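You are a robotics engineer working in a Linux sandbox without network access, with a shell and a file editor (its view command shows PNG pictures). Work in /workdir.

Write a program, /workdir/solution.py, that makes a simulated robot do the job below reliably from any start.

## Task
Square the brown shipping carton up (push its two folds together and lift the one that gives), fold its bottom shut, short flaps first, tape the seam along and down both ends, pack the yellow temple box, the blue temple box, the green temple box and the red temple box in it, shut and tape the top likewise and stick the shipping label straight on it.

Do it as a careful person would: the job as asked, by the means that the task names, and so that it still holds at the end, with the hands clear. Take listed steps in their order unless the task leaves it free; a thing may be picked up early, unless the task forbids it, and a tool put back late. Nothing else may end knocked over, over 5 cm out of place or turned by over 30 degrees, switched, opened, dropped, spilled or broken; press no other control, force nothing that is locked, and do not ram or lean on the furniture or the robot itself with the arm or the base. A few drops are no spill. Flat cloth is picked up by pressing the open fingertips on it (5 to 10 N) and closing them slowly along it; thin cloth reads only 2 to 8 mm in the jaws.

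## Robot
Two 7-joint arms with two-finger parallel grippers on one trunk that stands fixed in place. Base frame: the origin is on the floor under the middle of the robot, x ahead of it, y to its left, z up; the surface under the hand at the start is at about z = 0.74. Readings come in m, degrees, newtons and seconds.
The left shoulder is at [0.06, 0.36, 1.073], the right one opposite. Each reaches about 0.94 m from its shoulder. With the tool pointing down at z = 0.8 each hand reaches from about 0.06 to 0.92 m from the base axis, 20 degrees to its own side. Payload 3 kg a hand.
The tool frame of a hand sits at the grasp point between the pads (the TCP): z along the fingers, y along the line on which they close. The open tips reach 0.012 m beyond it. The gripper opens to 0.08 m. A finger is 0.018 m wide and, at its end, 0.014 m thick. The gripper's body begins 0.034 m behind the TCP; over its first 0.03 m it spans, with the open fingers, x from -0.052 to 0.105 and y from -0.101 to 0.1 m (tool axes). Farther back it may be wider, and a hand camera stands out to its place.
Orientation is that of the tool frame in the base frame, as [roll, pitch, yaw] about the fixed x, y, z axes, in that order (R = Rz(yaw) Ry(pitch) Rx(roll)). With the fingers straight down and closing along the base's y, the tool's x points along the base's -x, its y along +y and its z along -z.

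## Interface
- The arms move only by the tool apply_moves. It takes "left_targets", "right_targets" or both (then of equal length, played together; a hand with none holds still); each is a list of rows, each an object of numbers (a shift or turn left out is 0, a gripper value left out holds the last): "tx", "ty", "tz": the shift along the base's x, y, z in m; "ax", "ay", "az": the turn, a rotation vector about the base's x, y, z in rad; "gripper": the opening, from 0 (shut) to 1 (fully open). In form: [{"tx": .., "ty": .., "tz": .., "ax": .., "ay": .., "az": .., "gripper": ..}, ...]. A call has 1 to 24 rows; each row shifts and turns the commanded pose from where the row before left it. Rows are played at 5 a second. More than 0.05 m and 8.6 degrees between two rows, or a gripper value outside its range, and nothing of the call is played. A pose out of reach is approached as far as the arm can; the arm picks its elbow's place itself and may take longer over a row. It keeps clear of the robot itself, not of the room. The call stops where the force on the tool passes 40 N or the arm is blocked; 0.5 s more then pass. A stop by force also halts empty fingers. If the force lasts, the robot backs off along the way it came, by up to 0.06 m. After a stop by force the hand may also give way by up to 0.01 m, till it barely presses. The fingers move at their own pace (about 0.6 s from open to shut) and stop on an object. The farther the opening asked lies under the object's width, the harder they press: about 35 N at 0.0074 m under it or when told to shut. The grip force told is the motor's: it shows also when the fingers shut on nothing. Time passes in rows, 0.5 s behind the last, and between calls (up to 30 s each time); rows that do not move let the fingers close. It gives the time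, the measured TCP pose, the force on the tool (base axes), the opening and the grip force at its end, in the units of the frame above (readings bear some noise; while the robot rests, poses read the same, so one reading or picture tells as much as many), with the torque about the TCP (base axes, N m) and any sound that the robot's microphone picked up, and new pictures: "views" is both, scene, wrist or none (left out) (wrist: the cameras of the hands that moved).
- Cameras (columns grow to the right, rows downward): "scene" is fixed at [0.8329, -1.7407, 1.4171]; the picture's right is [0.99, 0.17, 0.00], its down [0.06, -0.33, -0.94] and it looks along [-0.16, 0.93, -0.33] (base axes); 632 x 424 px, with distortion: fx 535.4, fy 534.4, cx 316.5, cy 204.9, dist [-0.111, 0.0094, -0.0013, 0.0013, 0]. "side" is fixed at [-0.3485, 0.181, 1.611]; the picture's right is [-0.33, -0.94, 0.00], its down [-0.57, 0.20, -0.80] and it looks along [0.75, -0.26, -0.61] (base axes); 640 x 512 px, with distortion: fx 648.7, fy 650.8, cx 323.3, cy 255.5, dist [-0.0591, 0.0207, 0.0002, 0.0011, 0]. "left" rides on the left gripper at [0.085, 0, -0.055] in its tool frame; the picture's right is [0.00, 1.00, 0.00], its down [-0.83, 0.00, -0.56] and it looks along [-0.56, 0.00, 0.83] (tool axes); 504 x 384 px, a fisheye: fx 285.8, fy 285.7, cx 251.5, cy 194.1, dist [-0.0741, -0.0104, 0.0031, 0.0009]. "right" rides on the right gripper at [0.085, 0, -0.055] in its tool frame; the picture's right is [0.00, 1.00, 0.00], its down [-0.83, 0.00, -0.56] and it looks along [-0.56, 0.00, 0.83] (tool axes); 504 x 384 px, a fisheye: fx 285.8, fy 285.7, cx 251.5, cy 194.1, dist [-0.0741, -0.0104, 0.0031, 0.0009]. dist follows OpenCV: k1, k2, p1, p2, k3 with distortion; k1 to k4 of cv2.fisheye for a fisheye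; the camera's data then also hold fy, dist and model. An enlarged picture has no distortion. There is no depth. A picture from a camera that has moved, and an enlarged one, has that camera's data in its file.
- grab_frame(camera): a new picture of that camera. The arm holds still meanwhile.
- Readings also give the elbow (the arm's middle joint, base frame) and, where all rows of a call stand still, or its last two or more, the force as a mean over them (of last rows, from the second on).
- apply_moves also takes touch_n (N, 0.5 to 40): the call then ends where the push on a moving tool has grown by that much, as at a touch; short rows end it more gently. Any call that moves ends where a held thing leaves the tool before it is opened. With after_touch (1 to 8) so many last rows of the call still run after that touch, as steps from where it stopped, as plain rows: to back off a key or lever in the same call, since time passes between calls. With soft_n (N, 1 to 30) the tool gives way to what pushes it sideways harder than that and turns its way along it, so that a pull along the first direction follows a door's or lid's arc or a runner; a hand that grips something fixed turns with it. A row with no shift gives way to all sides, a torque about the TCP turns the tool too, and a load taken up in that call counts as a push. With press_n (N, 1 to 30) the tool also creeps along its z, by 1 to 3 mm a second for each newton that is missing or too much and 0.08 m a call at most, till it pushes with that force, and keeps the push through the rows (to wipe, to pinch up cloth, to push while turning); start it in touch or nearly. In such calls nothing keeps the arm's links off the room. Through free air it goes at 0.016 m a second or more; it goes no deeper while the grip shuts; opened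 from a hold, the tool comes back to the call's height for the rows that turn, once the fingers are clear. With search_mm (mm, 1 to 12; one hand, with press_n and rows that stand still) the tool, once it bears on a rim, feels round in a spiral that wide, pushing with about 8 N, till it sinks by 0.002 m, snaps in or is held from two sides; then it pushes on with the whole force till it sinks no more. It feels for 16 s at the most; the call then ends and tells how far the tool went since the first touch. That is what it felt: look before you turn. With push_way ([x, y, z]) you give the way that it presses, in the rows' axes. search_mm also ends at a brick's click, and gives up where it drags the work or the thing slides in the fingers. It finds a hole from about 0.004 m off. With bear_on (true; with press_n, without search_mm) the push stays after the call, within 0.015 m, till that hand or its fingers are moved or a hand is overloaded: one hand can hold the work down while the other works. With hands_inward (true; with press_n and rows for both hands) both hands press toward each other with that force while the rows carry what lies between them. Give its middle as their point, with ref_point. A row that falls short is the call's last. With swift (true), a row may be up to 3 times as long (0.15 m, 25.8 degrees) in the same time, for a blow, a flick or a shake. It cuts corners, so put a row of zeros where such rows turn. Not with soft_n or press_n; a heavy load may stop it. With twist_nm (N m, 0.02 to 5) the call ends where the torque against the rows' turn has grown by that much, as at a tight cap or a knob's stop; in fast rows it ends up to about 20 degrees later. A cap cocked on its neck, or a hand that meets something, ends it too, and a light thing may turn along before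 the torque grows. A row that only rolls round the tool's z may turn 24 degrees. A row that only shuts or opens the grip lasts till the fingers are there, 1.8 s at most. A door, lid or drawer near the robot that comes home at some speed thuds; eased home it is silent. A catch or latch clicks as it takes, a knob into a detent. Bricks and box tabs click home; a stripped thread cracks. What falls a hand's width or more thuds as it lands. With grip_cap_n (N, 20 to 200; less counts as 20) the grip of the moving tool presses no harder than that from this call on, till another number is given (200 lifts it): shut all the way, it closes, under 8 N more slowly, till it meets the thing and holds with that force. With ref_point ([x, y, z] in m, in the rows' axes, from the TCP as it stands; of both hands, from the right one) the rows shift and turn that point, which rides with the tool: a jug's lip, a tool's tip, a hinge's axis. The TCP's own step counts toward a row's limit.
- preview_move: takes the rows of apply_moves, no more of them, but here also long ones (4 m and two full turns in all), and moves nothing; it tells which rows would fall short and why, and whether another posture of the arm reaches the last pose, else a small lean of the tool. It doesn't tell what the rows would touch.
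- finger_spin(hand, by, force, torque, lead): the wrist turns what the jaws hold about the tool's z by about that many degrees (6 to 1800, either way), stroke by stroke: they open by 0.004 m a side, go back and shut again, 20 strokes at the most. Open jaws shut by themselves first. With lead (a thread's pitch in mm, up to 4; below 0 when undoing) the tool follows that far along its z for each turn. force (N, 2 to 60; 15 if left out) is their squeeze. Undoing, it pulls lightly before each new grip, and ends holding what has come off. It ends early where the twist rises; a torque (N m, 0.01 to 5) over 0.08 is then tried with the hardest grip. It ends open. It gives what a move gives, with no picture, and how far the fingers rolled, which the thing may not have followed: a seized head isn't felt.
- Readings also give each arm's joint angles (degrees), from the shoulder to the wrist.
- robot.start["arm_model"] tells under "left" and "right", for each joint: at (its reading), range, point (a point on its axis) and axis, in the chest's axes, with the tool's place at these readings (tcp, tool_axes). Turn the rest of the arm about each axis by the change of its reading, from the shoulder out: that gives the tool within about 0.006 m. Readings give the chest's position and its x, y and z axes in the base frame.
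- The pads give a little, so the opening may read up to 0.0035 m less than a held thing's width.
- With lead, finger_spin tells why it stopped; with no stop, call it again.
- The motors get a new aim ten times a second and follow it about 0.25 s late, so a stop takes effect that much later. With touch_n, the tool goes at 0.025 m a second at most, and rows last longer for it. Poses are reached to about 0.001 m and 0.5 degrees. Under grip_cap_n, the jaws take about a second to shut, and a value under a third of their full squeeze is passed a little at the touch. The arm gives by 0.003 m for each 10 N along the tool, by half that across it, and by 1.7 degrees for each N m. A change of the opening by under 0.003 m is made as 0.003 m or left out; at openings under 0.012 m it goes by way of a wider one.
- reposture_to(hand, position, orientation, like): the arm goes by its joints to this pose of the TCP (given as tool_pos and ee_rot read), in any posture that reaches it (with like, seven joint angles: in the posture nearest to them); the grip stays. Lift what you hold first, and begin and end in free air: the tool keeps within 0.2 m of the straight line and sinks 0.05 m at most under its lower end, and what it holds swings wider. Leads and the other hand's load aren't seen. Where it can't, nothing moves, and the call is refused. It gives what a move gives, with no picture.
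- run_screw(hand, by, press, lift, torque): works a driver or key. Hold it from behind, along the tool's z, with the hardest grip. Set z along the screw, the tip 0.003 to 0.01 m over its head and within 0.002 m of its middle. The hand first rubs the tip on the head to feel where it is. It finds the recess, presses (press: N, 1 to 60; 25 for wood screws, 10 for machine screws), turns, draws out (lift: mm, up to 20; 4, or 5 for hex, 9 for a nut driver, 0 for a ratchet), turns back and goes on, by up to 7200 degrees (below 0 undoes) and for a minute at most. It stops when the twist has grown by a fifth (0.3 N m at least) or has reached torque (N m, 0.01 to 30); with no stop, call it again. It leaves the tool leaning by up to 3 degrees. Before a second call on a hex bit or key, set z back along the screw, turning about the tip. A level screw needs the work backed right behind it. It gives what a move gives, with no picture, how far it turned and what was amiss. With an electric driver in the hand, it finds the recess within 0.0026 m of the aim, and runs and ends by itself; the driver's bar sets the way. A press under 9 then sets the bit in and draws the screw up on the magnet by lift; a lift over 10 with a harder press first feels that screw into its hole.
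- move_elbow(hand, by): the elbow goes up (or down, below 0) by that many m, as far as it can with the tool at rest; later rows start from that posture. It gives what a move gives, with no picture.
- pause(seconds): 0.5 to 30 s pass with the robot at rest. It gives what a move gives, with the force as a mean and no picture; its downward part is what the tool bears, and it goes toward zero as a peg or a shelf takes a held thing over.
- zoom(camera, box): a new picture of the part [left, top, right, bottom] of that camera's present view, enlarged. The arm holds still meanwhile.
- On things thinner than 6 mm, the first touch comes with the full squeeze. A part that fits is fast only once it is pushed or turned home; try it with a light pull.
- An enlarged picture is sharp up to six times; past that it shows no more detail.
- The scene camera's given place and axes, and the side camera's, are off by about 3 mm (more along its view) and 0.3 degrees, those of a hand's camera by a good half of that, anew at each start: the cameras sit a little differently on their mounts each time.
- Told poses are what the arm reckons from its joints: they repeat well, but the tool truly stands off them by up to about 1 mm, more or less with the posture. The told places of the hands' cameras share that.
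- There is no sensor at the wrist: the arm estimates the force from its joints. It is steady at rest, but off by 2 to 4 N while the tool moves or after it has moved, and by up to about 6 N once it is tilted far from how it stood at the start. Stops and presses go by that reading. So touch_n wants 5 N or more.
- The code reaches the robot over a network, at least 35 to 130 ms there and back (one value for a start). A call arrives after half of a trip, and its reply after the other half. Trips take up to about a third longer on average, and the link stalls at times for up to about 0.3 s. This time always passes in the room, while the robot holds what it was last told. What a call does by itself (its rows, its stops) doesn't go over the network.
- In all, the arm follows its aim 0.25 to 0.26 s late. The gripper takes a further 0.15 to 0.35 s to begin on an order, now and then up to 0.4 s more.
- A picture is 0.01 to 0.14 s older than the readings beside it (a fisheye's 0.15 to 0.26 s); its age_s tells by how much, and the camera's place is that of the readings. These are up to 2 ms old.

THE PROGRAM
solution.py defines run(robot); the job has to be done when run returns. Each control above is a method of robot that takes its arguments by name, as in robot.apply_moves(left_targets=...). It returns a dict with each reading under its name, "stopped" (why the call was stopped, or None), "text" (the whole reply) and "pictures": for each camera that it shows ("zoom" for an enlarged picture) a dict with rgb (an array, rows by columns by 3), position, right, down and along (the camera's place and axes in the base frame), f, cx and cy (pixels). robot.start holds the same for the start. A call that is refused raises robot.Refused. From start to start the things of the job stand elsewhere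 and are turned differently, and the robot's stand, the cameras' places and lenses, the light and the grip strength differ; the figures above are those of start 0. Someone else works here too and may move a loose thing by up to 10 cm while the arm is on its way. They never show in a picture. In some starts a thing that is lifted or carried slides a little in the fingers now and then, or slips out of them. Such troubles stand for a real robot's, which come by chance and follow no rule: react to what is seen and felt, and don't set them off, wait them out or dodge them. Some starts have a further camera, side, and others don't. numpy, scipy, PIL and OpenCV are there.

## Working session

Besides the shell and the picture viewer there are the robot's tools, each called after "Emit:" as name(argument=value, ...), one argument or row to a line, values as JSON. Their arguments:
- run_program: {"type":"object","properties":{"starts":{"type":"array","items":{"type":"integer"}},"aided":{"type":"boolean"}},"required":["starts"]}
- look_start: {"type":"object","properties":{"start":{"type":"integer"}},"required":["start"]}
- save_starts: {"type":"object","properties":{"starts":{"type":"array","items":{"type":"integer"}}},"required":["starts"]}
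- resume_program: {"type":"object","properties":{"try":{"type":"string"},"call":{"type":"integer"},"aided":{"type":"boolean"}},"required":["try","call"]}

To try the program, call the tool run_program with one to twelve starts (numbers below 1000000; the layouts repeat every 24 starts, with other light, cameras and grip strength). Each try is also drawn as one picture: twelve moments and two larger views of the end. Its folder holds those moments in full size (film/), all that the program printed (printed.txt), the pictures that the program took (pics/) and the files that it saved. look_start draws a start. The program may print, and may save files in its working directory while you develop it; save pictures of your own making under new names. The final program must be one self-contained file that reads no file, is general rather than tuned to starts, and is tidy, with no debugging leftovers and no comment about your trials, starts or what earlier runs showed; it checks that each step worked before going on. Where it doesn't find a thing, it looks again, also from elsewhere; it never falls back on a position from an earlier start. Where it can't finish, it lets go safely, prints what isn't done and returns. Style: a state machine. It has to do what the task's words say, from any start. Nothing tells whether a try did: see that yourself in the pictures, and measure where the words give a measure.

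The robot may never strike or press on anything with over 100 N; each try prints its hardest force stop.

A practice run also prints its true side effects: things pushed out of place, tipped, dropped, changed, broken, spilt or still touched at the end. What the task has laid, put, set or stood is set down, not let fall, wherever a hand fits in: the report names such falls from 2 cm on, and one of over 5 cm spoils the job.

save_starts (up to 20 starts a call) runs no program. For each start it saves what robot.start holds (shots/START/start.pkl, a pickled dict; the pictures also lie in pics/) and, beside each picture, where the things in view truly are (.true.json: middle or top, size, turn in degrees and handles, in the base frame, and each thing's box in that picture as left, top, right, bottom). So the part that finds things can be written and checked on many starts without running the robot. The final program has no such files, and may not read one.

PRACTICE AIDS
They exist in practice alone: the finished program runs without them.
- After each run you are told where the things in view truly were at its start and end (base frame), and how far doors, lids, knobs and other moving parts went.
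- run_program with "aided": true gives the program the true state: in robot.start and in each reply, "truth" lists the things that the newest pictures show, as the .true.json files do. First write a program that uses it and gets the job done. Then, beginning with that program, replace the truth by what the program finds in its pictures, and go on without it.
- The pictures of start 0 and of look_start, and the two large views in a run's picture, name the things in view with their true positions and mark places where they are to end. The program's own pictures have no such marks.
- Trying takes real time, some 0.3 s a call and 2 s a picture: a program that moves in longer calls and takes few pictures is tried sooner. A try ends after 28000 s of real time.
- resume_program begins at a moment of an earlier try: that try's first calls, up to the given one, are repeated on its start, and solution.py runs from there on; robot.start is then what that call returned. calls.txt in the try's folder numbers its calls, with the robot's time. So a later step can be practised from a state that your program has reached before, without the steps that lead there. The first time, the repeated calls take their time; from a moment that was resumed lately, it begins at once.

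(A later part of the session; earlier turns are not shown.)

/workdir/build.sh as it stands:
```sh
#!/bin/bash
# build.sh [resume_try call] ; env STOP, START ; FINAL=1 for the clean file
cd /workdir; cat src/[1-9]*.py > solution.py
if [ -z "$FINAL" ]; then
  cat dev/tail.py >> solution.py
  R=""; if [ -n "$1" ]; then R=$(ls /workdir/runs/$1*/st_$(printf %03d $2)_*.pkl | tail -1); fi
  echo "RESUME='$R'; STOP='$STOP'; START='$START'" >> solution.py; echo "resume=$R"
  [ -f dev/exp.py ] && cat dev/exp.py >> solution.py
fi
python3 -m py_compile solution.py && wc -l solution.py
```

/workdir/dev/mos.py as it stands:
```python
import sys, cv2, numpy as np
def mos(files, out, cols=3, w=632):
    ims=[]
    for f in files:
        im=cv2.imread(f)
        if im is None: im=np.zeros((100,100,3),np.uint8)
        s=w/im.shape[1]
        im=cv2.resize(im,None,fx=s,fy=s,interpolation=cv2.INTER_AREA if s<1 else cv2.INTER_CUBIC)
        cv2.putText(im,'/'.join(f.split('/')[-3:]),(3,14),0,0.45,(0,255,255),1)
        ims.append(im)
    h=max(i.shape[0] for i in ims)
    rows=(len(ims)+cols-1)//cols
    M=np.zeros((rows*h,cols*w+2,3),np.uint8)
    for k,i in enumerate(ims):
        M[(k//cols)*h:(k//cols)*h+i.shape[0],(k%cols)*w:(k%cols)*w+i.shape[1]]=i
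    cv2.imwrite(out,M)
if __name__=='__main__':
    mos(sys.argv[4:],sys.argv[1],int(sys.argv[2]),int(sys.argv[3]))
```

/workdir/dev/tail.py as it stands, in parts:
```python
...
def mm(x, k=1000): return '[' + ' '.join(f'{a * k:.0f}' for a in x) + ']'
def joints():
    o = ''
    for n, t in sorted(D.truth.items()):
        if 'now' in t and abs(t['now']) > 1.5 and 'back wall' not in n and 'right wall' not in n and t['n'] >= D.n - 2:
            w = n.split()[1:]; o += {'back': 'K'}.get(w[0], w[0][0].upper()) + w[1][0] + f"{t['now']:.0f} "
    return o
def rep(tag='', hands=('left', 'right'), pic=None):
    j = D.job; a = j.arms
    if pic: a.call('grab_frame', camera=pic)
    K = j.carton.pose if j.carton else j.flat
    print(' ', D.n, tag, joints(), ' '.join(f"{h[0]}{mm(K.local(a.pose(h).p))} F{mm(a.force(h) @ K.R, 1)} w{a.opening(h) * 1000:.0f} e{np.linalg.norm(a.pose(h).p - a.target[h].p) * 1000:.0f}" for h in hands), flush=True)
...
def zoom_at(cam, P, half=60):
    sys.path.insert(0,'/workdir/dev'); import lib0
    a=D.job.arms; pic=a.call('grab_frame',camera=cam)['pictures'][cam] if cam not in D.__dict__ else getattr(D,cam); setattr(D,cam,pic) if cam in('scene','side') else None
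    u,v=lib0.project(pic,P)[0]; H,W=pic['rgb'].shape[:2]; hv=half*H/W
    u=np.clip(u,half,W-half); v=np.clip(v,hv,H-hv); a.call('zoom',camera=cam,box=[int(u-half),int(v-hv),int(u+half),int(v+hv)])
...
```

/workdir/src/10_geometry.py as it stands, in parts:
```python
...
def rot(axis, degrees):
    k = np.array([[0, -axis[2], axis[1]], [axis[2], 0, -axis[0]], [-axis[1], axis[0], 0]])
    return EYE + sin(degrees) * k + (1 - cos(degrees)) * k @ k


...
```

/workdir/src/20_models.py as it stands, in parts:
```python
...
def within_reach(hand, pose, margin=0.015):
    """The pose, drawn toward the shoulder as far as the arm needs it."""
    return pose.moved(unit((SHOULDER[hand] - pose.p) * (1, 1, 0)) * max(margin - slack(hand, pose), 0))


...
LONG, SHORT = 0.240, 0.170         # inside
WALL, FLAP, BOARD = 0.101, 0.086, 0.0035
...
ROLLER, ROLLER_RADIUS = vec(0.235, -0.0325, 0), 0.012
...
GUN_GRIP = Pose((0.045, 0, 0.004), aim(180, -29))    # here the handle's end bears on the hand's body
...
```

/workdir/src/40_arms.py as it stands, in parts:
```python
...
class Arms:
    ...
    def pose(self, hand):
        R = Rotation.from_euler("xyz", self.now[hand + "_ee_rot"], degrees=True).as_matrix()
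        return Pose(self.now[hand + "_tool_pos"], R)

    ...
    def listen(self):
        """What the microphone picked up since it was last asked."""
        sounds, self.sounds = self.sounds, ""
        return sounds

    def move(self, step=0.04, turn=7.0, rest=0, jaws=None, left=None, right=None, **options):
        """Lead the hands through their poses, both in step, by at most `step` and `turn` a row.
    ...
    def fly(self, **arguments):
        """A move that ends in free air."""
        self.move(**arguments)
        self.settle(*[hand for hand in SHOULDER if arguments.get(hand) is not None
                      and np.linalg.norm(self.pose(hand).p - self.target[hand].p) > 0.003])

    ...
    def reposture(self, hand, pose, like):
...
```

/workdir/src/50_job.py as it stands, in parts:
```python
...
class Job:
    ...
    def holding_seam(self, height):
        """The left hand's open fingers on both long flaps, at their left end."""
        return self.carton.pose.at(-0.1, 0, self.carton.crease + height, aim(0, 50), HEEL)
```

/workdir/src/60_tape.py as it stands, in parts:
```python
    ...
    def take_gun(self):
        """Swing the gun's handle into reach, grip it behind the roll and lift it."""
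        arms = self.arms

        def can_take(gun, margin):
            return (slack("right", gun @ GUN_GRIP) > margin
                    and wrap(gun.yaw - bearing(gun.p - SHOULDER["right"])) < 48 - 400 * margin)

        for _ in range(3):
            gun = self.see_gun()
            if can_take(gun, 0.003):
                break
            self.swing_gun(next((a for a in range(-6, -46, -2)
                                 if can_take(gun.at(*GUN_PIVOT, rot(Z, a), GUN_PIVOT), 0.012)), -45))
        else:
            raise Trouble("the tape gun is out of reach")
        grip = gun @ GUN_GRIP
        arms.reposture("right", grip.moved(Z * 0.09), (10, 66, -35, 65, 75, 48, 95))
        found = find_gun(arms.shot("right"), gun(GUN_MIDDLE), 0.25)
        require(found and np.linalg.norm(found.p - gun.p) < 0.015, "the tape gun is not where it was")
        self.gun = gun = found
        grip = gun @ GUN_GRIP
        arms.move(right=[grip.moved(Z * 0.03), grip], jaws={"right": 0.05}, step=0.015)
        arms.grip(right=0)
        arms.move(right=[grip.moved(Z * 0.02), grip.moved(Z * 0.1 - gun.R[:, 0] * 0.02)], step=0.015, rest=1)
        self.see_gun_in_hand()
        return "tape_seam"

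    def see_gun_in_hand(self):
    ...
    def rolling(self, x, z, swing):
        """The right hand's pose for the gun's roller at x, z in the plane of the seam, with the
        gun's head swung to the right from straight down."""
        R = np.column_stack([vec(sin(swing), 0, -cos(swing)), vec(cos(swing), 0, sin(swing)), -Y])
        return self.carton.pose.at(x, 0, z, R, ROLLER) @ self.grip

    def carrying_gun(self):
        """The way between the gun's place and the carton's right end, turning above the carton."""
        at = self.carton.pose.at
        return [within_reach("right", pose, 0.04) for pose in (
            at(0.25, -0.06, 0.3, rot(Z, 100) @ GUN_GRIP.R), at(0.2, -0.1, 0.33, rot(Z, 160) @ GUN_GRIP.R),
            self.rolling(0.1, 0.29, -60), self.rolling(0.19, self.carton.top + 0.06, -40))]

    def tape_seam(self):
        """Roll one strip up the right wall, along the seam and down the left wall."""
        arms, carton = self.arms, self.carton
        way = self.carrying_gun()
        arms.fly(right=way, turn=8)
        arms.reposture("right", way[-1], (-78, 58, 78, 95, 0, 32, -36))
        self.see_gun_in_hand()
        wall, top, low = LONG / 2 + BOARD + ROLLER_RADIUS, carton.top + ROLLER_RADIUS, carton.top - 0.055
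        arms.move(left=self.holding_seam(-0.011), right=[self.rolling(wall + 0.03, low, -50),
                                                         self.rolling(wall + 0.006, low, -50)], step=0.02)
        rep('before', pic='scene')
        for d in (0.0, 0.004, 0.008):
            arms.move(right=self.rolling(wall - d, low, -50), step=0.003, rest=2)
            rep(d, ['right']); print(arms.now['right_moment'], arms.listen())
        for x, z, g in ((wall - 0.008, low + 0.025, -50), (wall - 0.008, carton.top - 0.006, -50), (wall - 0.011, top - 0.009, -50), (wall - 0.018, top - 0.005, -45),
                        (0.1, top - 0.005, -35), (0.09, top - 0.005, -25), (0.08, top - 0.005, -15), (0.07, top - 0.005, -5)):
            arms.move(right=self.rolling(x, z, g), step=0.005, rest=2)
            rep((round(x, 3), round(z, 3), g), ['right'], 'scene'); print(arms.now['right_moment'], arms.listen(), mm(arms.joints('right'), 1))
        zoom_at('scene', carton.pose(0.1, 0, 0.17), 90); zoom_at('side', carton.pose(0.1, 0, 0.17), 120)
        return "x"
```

View /workdir/dev/m.png

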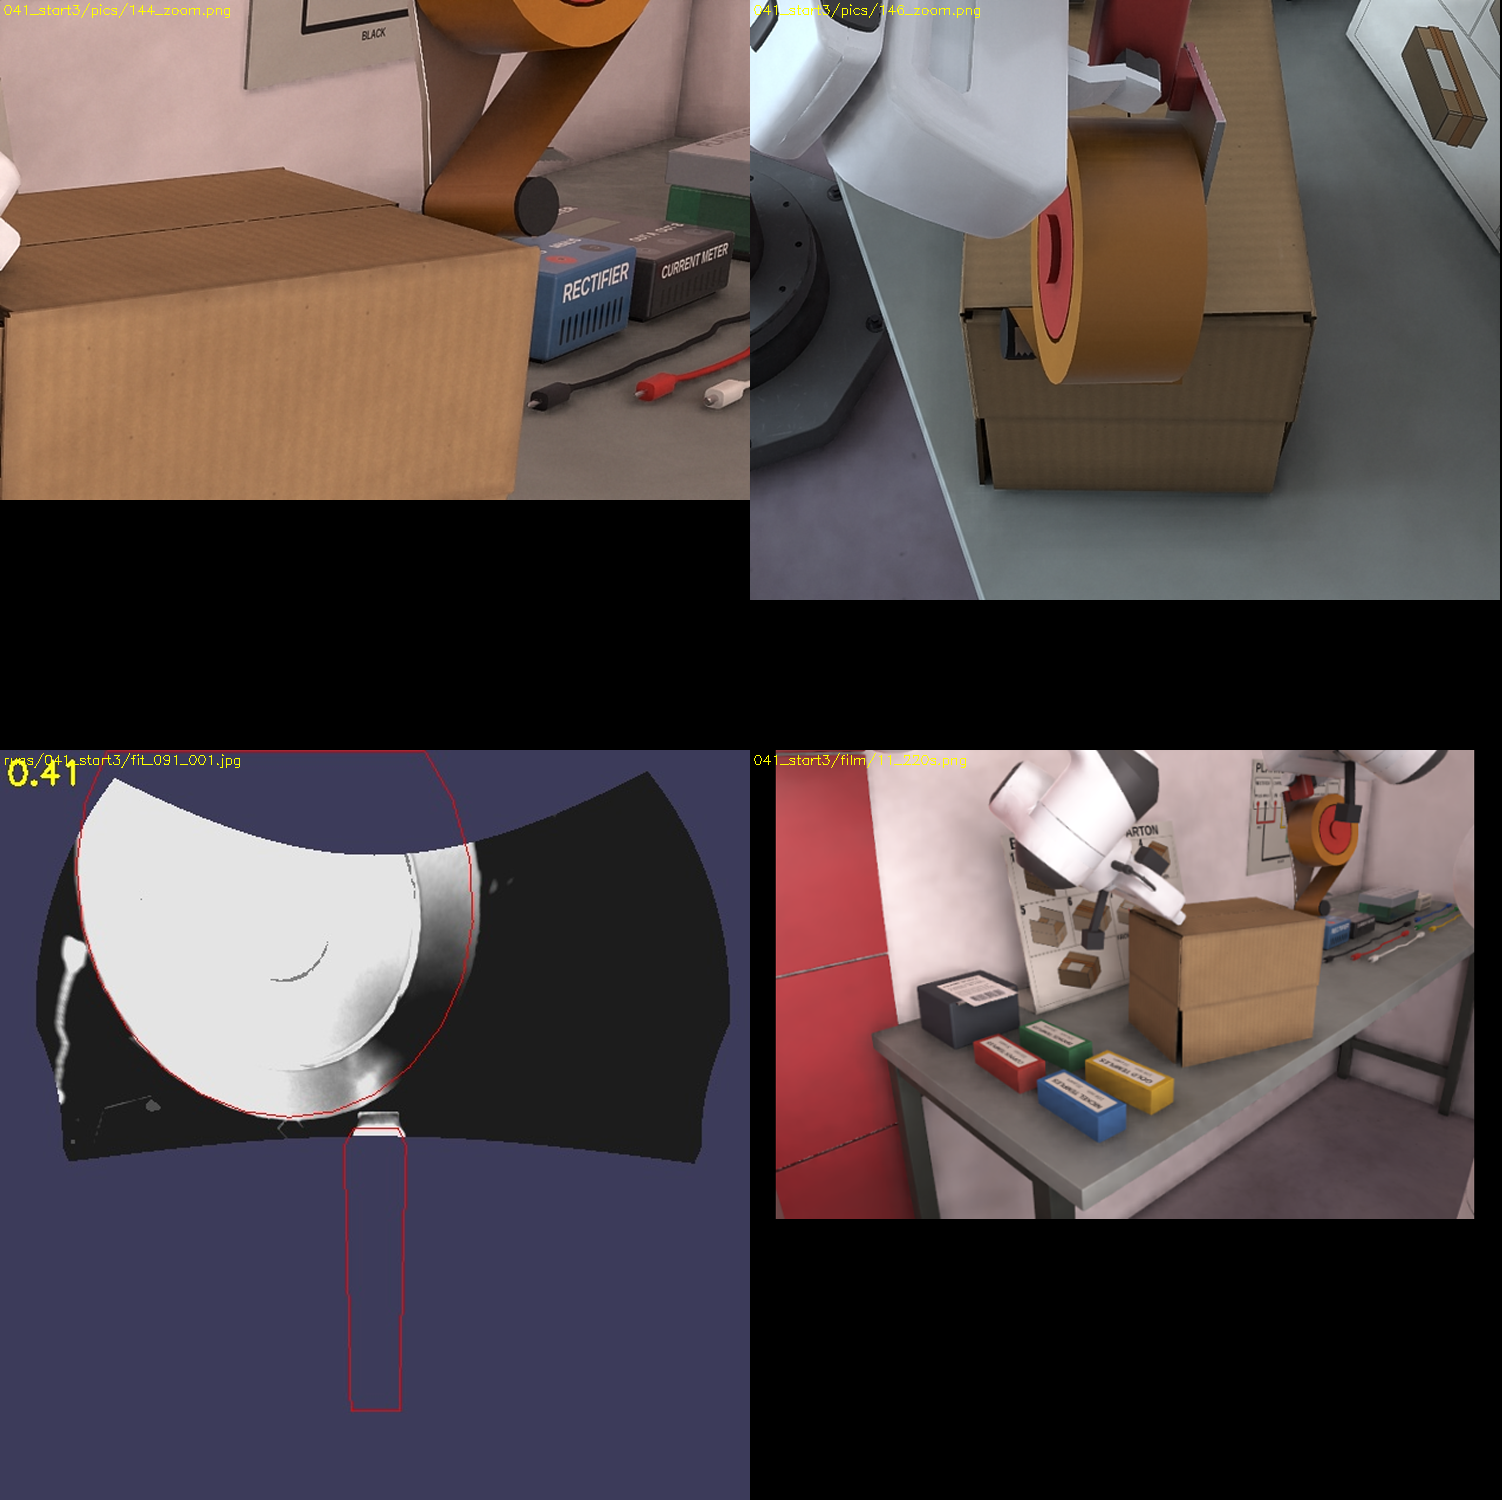

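```bash
cd /workdir; python3 - <<'E'
p='src/60_tape.py'; s=open(p).read()
s=s[:s.index("    def carrying_gun")].replace('''        self.see_gun_in_hand()
        return "tape_seam"''','''        self.see_gun_in_hand()
        return "bring_gun"''')+'''    def carrying_gun(self):
        """The way between the gun's place and the carton's right end, turning above the carton."""
        at = self.carton.pose.at
        return [within_reach("right", pose, 0.04) for pose in (
            at(0.25, -0.06, 0.3, rot(Z, 100) @ GUN_GRIP.R), at(0.2, -0.1, 0.33, rot(Z, 160) @ GUN_GRIP.R),
            self.rolling(0.1, 0.29, -60), self.rolling(0.19, self.carton.top + 0.03, -20))]

    def bring_gun(self):
        way = self.carrying_gun()
        self.arms.fly(right=way, turn=8)
        self.arms.reposture("right", self.rolling(0.19, self.carton.top + 0.02, 0), (-84, 70, 91, 115, -85, 22, 20))
        return "tape_seam"

    def tape_seam(self):
        """Roll one strip up the right wall, along the seam and down the left wall."""
        arms, carton = self.arms, self.carton
        wall, top, low = LONG / 2 + BOARD + ROLLER_RADIUS, carton.top + ROLLER_RADIUS, carton.top - 0.055
        G = 2
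        arms.move(left=self.holding_seam(-0.009), right=[self.rolling(wall + 0.03, low, G),
                                                         self.rolling(wall + 0.006, low, G)], step=0.02)
        rep('before', pic='scene'); print(mm(arms.now['right_moment'] @ carton.pose.R, 100), mm(arms.joints('right'), 1)); arms.listen()
        for x, z, g in ((wall, low, G), (wall - 0.006, low, G), (wall - 0.012, low, G), (wall - 0.012, low + 0.025, G), (wall - 0.012, carton.top - 0.004, G), (wall - 0.016, top - 0.006, 5), (wall - 0.03, top - 0.004, 10),
                        (0.08, top - 0.004, 18), (0.05, top - 0.004, 25), (0.02, top - 0.004, 25)):
            arms.move(right=self.rolling(x, z, g), step=0.005, rest=2)
            rep((round(x, 3), round(z, 3), g), ['right'], 'scene'); print('    ', mm(arms.now['right_moment'] @ carton.pose.R, 100), arms.listen(), mm(arms.joints('right'), 1))
        zoom_at('scene', carton.pose(0.1, 0, 0.17), 90); zoom_at('side', carton.pose(0.1, 0, 0.17), 120)
        return "x"
'''
open(p,'w').write(s)
E
START=bring_gun ./build.sh 040 87
```

```text
resume=/workdir/runs/040_start3/st_087_tape_seam.pkl
1097 solution.py
```

Emit:
resume_program(
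  try="040_start3",
  call=87,
  aided=true,
)

```text
start 3: the program ran to its end; ended at 219 s after 29 calls; force stops 0; side effects: ship carton back bottom is still touched; ship carton front bottom is still touched; ship gun is still touched; picture: runs/042_start3/film.png
truly, at the start (base frame, m): brown shipping carton middle [0.645, -0.168, 0.742], turned -45.0 degrees; yellow temple box middle [0.457, -0.094, 0.757], turned 47.0 degrees; brown shipping carton inside top [0.613, -0.2, 0.828], turned -45.0 degrees; blue temple box middle [0.401, -0.038, 0.757], turned 43.0 degrees; green temple box middle [0.564, 0.012, 0.757], turned 46.0 degrees; red temple box middle [0.507, 0.068, 0.757], turned 43.0 degrees; shipping label middle [0.634, 0.139, 0.815], turned -45.0 degrees; label feeder middle [0.653, 0.158, 0.777], turned -45.0 degrees; brown shipping carton left bottom flap middle [0.556, -0.207, 0.749], turned to 0.0 degrees (shut 90.0, open 0.0); brown shipping carton front bottom flap middle [0.578, -0.235, 0.742], turned to 0.0 degrees (shut 90.0, open 0.0); brown shipping carton left wall middle [0.62, -0.144, 0.749], turned to 2.0 degrees (shut 90.0, open 0.0); brown shipping carton back bottom flap middle [0.699, -0.355, 0.752], turned to 0.0 degrees (shut 90.0, open 0.0); brown shipping carton left top flap middle [0.684, -0.08, 0.749], turned to 0.0 degrees (shut 90.0, open 0.0); brown shipping carton front top flap middle [0.711, -0.102, 0.742], turned to 0.0 degrees (shut 90.0, open 0.0); brown shipping carton right bottom flap middle [0.726, -0.377, 0.745], turned to -0.0 degrees (shut 90.0, open 0.0); brown shipping carton back wall middle [0.765, -0.289, 0.752], turned to 178.0 degrees (shut 90.0, open 0.0)
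truly, at the end (base frame, m): brown shipping carton middle [0.579, -0.273, 0.876], turned -65.0 degrees; yellow temple box middle [0.457, -0.094, 0.757], turned 47.0 degrees; brown shipping carton inside top [0.657, -0.237, 0.921], turned -65.0 degrees; blue temple box middle [0.401, -0.038, 0.757], turned 43.0 degrees; green temple box middle [0.564, 0.012, 0.757], turned 46.0 degrees; red temple box middle [0.507, 0.068, 0.757], turned 43.0 degrees; shipping label middle [0.634, 0.139, 0.815], turned -45.0 degrees; brown shipping carton left bottom flap middle [0.624, -0.169, 0.923], turned to 90.0 degrees (shut 90.0, open 0.0); brown shipping carton left wall middle [0.607, -0.129, 0.876], turned to 87.8 degrees (shut 90.0, open 0.0); red tape gun middle [0.657, -0.244, 1.09], turned -69.0 degrees; brown shipping carton front bottom flap middle [0.618, -0.255, 0.927], turned to 90.3 degrees (shut 90.0, open 0.0); brown shipping carton back bottom flap middle [0.7, -0.224, 0.927], turned to 90.3 degrees (shut 90.0, open 0.0); brown shipping carton back wall middle [0.739, -0.206, 0.876], turned to 92.2 degrees (shut 90.0, open 0.0); brown shipping carton left top flap middle [0.607, -0.128, 0.786], turned to -1.1 degrees (shut 90.0, open 0.0); brown shipping carton right bottom flap middle [0.693, -0.31, 0.923], turned to 90.0 degrees (shut 90.0, open 0.0); brown shipping carton front top flap middle [0.578, -0.274, 0.783], turned to -1.6 degrees (shut 90.0, open 0.0)
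truly, parts that move: brown shipping carton left bottom flap turns from 90 (shut) to 0 (open) degrees: 0 at the start, 0 to 90 on the way, 90 at the end; brown shipping carton front bottom flap turns from 90 (shut) to 0 (open) degrees: 0 at the start, 0 to 90.3 on the way, 90.3 at the end; brown shipping carton left wall turns from 90 (shut) to 0 (open) degrees: 2 at the start, 2 to 87.8 on the way, 87.8 at the end; brown shipping carton back bottom flap turns from 90 (shut) to 0 (open) degrees: 0 at the start, 0 to 90.3 on the way, 90.3 at the end; brown shipping carton left top flap turns from 90 (shut) to 0 (open) degrees: 0 at the start, -1.2 to 0 on the way, -1.1 at the end; brown shipping carton front top flap turns from 90 (shut) to 0 (open) degrees: 0 at the start, -1.6 to 0 on the way, -1.6 at the end; brown shipping carton right bottom flap turns from 90 (shut) to 0 (open) degrees: -0 at the start, -0 to 90 on the way, 90 at the end; brown shipping carton back wall turns from 90 (shut) to 0 (open) degrees: 178 at the start, 92.2 to 178 on the way, 92.2 at the end
87 bring_gun t=181 real=0
90 tape_seam t=195 real=22
  92 before Kb90 Kt5 Fb90 Lb90 Lw88  l[-102 1 203] F[-1 -1 18] w48 e10 r[167 -4 323] F[0 2 -4] w22 e1
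[-10 2 -17] [-83 63 82 118 -93 14 25]
  94 (0.136, 0.134, 2) Kb90 Fb90 Lb90 Lw88  r[162 -5 324] F[2 4 -5] w22 e1
     [-20 -18 -29]    [-83 62 82 119 -95 14 27]
  96 (0.13, 0.134, 2) Kb90 Fb90 Lb90 Lw88  r[157 -5 324] F[5 2 -4] w22 e2
     [-13 -62 -18]    [-83 62 82 119 -97 14 29]
  98 (0.124, 0.134, 2) Kb90 Fb90 Lb90 Lw88  r[151 -4 324] F[5 2 -6] w22 e2
     [-8 -70 -21]    [-83 62 82 120 -99 15 31]
  100 (0.124, 0.159, 2) Kb90 Kt5 Fb90 Lb90 Lw88  r[151 -4 349] F[3 0 -5] w23 e1
     [-24 -83 -47]  rip  [-84 61 85 120 -93 16 27]
  102 (0.124, 0.185, 2) Kb90 Kt5 Fb90 Lb90 Lw88  r[151 -4 375] F[4 2 -5] w23 e1
     [-35 -65 -46]    [-85 60 88 120 -88 18 23]
  104 (0.12, 0.195, 5) Kb90 Kt5 Fb90 Lb90 Lw88  r[136 -4 387] F[5 1 -3] w23 e1
     [-15 -53 -27]  rip  [-86 58 90 121 -91 18 27]
  106 (0.106, 0.197, 10) Kb90 Kt5 Fb90 Lb90 Lw88  r[104 -4 392] F[2 0 3] w22 e4
     [-7 -10 -17]    [-86 53 92 123 -100 18 36]
  108 (0.08, 0.197, 18) Kb90 Kt5 Fb90 Ft-2 Lb90 Lw88  r[52 -4 390] F[2 2 3] w22 e3
     [7 -40 -14]  rip  [-86 49 95 127 -113 23 48]
  110 (0.05, 0.197, 25) Kb90 Kt5 Fb90 Ft-2 Lb90 Lw88  r[-1 -4 384] F[1 0 4] w22 e3
     [-17 -65 -29]  rip, rip  [-84 45 100 131 -120 31 56]
  112 (0.02, 0.197, 25) Kb90 Kt5 Fb90 Ft-2 Lb90 Lw88  r[-32 -4 385] F[2 1 4] w22 e3
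     [-14 -61 -28]  rip  [-83 44 102 132 -119 33 58]
116 end x real=72
```

```bash
cd /workdir; python3 dev/mos.py dev/m.png 2 640 runs/042_start3/pics/*zoom.png
```

```text
(no output)
```

View /workdir/dev/m.png

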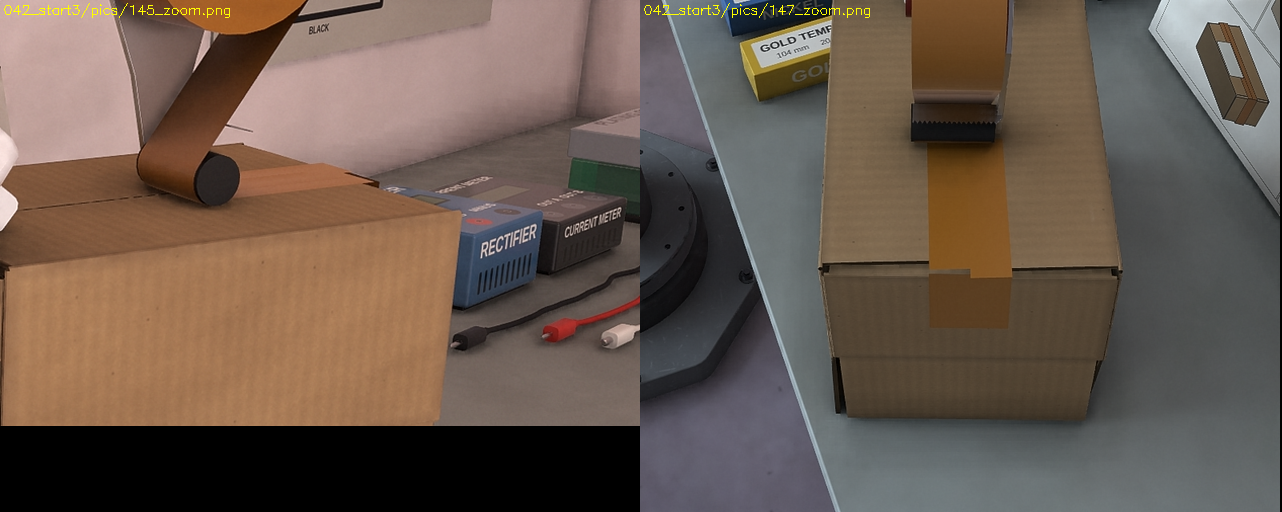

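```bash
cd /workdir; ls; wc -l src/* dev/*.py; cat build.sh; cat src/10_geometry.py src/20_models.py
```

```text
__pycache__
build.sh
dev
pics
runs
shots
solution.py
src
start0
  126 src/10_geometry.py
  128 src/20_models.py
  257 src/30_vision.py
  105 src/40_arms.py
  278 src/50_job.py
  106 src/60_tape.py
   21 dev/col.py
   17 dev/g1.py
   18 dev/g2.py
   12 dev/g3.py
   12 dev/g4.py
    6 dev/g5.py
    6 dev/g6.py
   11 dev/k1.py
   18 dev/k2.py
   14 dev/k3.py
   12 dev/k4.py
   78 dev/kin.py
  252 dev/lib0.py
   18 dev/mos.py
   33 dev/plan.py
   10 dev/t1.py
    8 dev/t2.py
   13 dev/tab.py
    8 dev/tab2.py
   32 dev/tab3.py
   15 dev/tab4.py
   96 dev/tail.py
   17 dev/top.py
   27 dev/vt.py
 1754 total
#!/bin/bash
# build.sh [resume_try call] ; env STOP, START ; FINAL=1 for the clean file
cd /workdir; cat src/[1-9]*.py > solution.py
if [ -z "$FINAL" ]; then
  cat dev/tail.py >> solution.py
  R=""; if [ -n "$1" ]; then R=$(ls /workdir/runs/$1*/st_$(printf %03d $2)_*.pkl | tail -1); fi
  echo "RESUME='$R'; STOP='$STOP'; START='$START'" >> solution.py; echo "resume=$R"
  [ -f dev/exp.py ] && cat dev/exp.py >> solution.py
fi
python3 -m py_compile solution.py && wc -l solution.py
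"""Erect, tape, pack, seal and label a shipping carton with two arms.

The job is a state machine (class Job). Everything is found with the hand cameras, by fitting
the outlines of simple solid models to the colours in the pictures. Units: m, degrees, N.
"""
import itertools

import cv2
import numpy as np
from scipy.spatial.transform import Rotation

TABLE_Z = 0.74
SHOULDER = {"left": np.array([0.06, 0.36, 1.073]), "right": np.array([0.06, -0.36, 1.073])}
OTHER = {"left": "right", "right": "left"}


class Trouble(Exception):
    """A step did not go as it should."""


# ---------------------------------------------------------------- geometry

X, Y, Z = EYE = np.eye(3)


def vec(*values):
    return np.array(values, float)


def unit(v):
    return v / np.linalg.norm(v)


def sin(degrees):
    return np.sin(np.radians(degrees))


def cos(degrees):
    return np.cos(np.radians(degrees))


def bearing(v):
    return np.degrees(np.arctan2(v[1], v[0]))


def wrap(angle, period=360):
    return (angle + period / 2) % period - period / 2


def rot(axis, degrees):
    k = np.array([[0, -axis[2], axis[1]], [axis[2], 0, -axis[0]], [-axis[1], axis[0], 0]])
    return EYE + sin(degrees) * k + (1 - cos(degrees)) * k @ k


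def aim(yaw, pitch=0, roll=0):
    """Tool axes: fingers down, leaning by pitch toward yaw and by roll to the left of it.
    The hand camera is on the side away from yaw."""
    return rot(Z, yaw) @ rot(Y, -pitch) @ rot(X, roll) @ np.diag([-1.0, 1.0, -1.0])


class Pose:
    """A place and an orientation. Called with local coordinates, it gives the parent's."""

    def __init__(self, p=(0, 0, 0), R=EYE):
        self.p, self.R = np.array(p, float), R

    def __call__(self, *point):
        return np.asarray(point if len(point) == 3 else point[0], float) @ self.R.T + self.p

    def __matmul__(self, inner):
        return Pose(self(inner.p), self.R @ inner.R)

    def local(self, points):
        return (np.asarray(points) - self.p) @ self.R

    def inverse(self):
        return Pose(-self.p @ self.R, self.R.T)

    def at(self, x, y, z, R=EYE, point=(0, 0, 0)):
        """The pose with the local axes R whose own `point` lies at the local place x, y, z."""
        return self @ Pose(vec(x, y, z) - R @ point, R)

    def moved(self, shift):
        return Pose(self.p + shift, self.R)

    @property
    def yaw(self):
        return bearing(self.R[:, 0])


def on_table(x, y, yaw, height=0.0):
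    return Pose((x, y, TABLE_Z + height), rot(Z, yaw))


def turn_between(a, b):
    return Rotation.from_matrix(b.R @ a.R.T).as_rotvec()


CORNERS = np.array(list(itertools.product((0, 1), repeat=3)))


class Block:
    """A cuboid from low to high in the axes of a pose."""

    def __init__(self, pose, low, high):
        self.pose, self.low, self.high = pose, np.array(low, float), np.array(high, float)

    def corners(self):
        return self.pose(self.low + CORNERS * (self.high - self.low))

    def distance(self, points):
        """Signed distance of the nearest of the points; below 0 is inside."""
        p = self.pose.local(points)
        d = np.maximum(self.low - p, p - self.high)
        return (np.linalg.norm(np.maximum(d, 0), axis=1) + np.minimum(d.max(axis=1), 0)).min()

    def skin(self, spacing=0.012):
        counts = np.ceil((self.high - self.low) / spacing).astype(int) + 1
        grid = np.array(list(itertools.product(*[np.linspace(0, 1, n) for n in counts])))
        return self.pose(self.low + grid[((grid == 0) | (grid == 1)).any(axis=1)] * (self.high - self.low))


def cylinder(pose, x, y, radius, half):
    return pose([(x + radius * cos(a), y + radius * sin(a), z) for a in range(0, 360, 15) for z in (-half, half)])


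# ---------------------------------------------------------------- models

TIP = vec(0, 0, 0.012)             # the end of the fingers, in tool axes
HEEL = vec(0.009, 0, 0.012)        # its edge on the camera's side
TOE = vec(-0.009, 0, 0.012)        # its other edge
FINGER = 0.0135                    # a fingertip's thickness
CAMERA = vec(0.085, 0, -0.055)
STROKE = 0.08


def hand_blocks(pose, opening):
    blocks = [Block(pose, (-0.03, -0.101, -0.107), (0.03, 0.101, -0.035)),
              Block(pose, (-0.052, -0.03, -0.081), (-0.03, 0.03, -0.044)),
              Block(pose, (0.03, -0.015, -0.083), (0.112, 0.015, -0.048)),
              Block(pose, (-0.045, -0.045, -0.26), (0.045, 0.045, -0.107))]
    for side in (pose, pose.at(0, 0, 0, rot(Z, 180))):
        blocks += [Block(side, (-0.009, opening / 2, -0.012), (0.009, opening / 2 + FINGER, 0.012)),
                   Block(side, (-0.009, opening / 2, -0.035), (0.009, opening / 2 + 0.026, -0.012))]
    return blocks


def hand_skin(opening):
    return np.vstack([block.skin() for block in hand_blocks(Pose(), opening)])


def slack(hand, pose):
    """How much farther the arm could stretch toward this pose of its tool."""
    flange = pose(0, 0, -0.207) - SHOULDER[hand]
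    along = flange @ pose.R[:, 2]
    return 0.70 - np.hypot(along, np.sqrt(max(flange @ flange - along ** 2, 0)) - 0.088)


def within_reach(hand, pose, margin=0.015):
    """The pose, drawn toward the shoulder as far as the arm needs it."""
    return pose.moved(unit((SHOULDER[hand] - pose.p) * (1, 1, 0)) * max(margin - slack(hand, pose), 0))


def looking_at(target, distance, R):
    """The tool pose with the axes R whose camera has the target amid its free view."""
    return Pose(target - R @ (CAMERA + distance * vec(-sin(20), 0, cos(20))), R)


def clearance(points, obstacles):
    return min(block.distance(points) for block in obstacles)


# The carton's axes: x along the seam to the right, y away from the robot, z up.
LONG, SHORT = 0.240, 0.170         # inside
WALL, FLAP, BOARD = 0.101, 0.086, 0.0035
INSET = 0.004                      # the short flaps' creases lie this far inside the long ones'


def tube(pose, shear=90, upper=(0, 0, 0, 0), lower=(0, 0, 0, 0)):
    """The carton's boards around a pose in the middle of its walls. The flaps' angles count
    inward from straight and are listed for the near, right, far and left wall."""
    a, b = X * LONG / 2, vec(cos(shear), sin(shear), 0) * SHORT / 2
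    ring = [-a - b, a - b, a + b, -a + b]
    boards = []
    for i in range(4):
        start, side = ring[i], ring[(i + 1) % 4] - ring[i]
        wall = pose.at(*start, rot(Z, bearing(side)))
        length, half = np.linalg.norm(side), WALL / 2 - INSET * (i % 2)
        boards.append(Block(wall, (0, -BOARD, -half), (length, 0, half)))
        for sign, fold in ((1, upper[i]), (-1, lower[i])):
            crease = wall.at(0, -BOARD / 2, sign * half, rot(X, 90 - sign * (90 + fold)))
            boards.append(Block(crease, (0.002, -BOARD / 2, 0), (length - 0.002, BOARD / 2, FLAP)))
    return boards


def lying_carton(pose, shear):
    """The carton on its long wall, whose middle is the pose, with the bottom flaps to the robot."""
    return tube(pose.at(SHORT / 2 * cos(shear), 0, BOARD + SHORT / 2 * sin(shear), rot(X, 90)), shear)


class Carton:
    """The standing carton: on its top flaps with the bottom up, or upright on its shut bottom."""

    def __init__(self, pose, upright, shear=90, flaps=(0, 0, 0, 0)):
        self.pose, self.upright, self.shear, self.flaps = pose, upright, shear, np.array(flaps, float)
        self.waist = WALL / 2 + (BOARD if upright else FLAP)
        self.crease = self.waist + WALL / 2
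        self.top = self.crease + BOARD / 2

    def boards(self):
        return tube(self.pose.at(0, 0, self.waist), self.shear, self.flaps, [90 * self.upright] * 4)


BOX = vec(0.116, 0.042, 0.034)
BOX_POSTURES = (BOX, BOX[[0, 2, 1]], BOX[[1, 2, 0]])
PACKING_ORDER = ("yellow", "blue", "green", "red")


def box_block(pose, size=BOX):
    return Block(pose, size * (-0.5, -0.5, 0), size * (0.5, 0.5, 1))


# The tape gun's axes: x along the handle toward the head, z up as it lies; from the handle's middle.
GUN_HEIGHT = 0.029
ROLLER, ROLLER_RADIUS = vec(0.235, -0.0325, 0), 0.012
GUN_MIDDLE = vec(0.094, 0.018, 0)
GUN_PIVOT = vec(0.16, 0.03, 0)     # it turns about this point when its handle is pushed sideways
GUN_GRIP = Pose((0.045, 0, 0.004), aim(180, -29))    # here the handle's end bears on the hand's body


def gun_shapes(pose):
    return [Block(pose, (-0.06, -0.011, -0.016), (0.065, 0.011, 0.016)).corners(),
            cylinder(pose, 0.130, 0.027, 0.0535, 0.024)]


def gun_blocks(pose):
    return [Block(pose, (-0.06, -0.011, -0.03), (0.08, 0.011, 0.016)),
            Block(pose, (0.075, -0.045, -0.03), (0.25, 0.081, 0.028))]


LABEL = vec(0.114, 0.076, 0.0)
FEEDER_TOP = 0.075


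def feeder_blocks(label):
    """The feeder and the label on it. The label's x runs along it, away from the free end."""
    return [Block(label, (-0.035, -0.06, -FEEDER_TOP), (0.085, 0.06, 0.002)),
            Block(label, -LABEL / 2 - Z * 0.004, LABEL / 2 + Z * 0.002)]


def corners_of(blocks):
    return [block.corners() for block in blocks]
```

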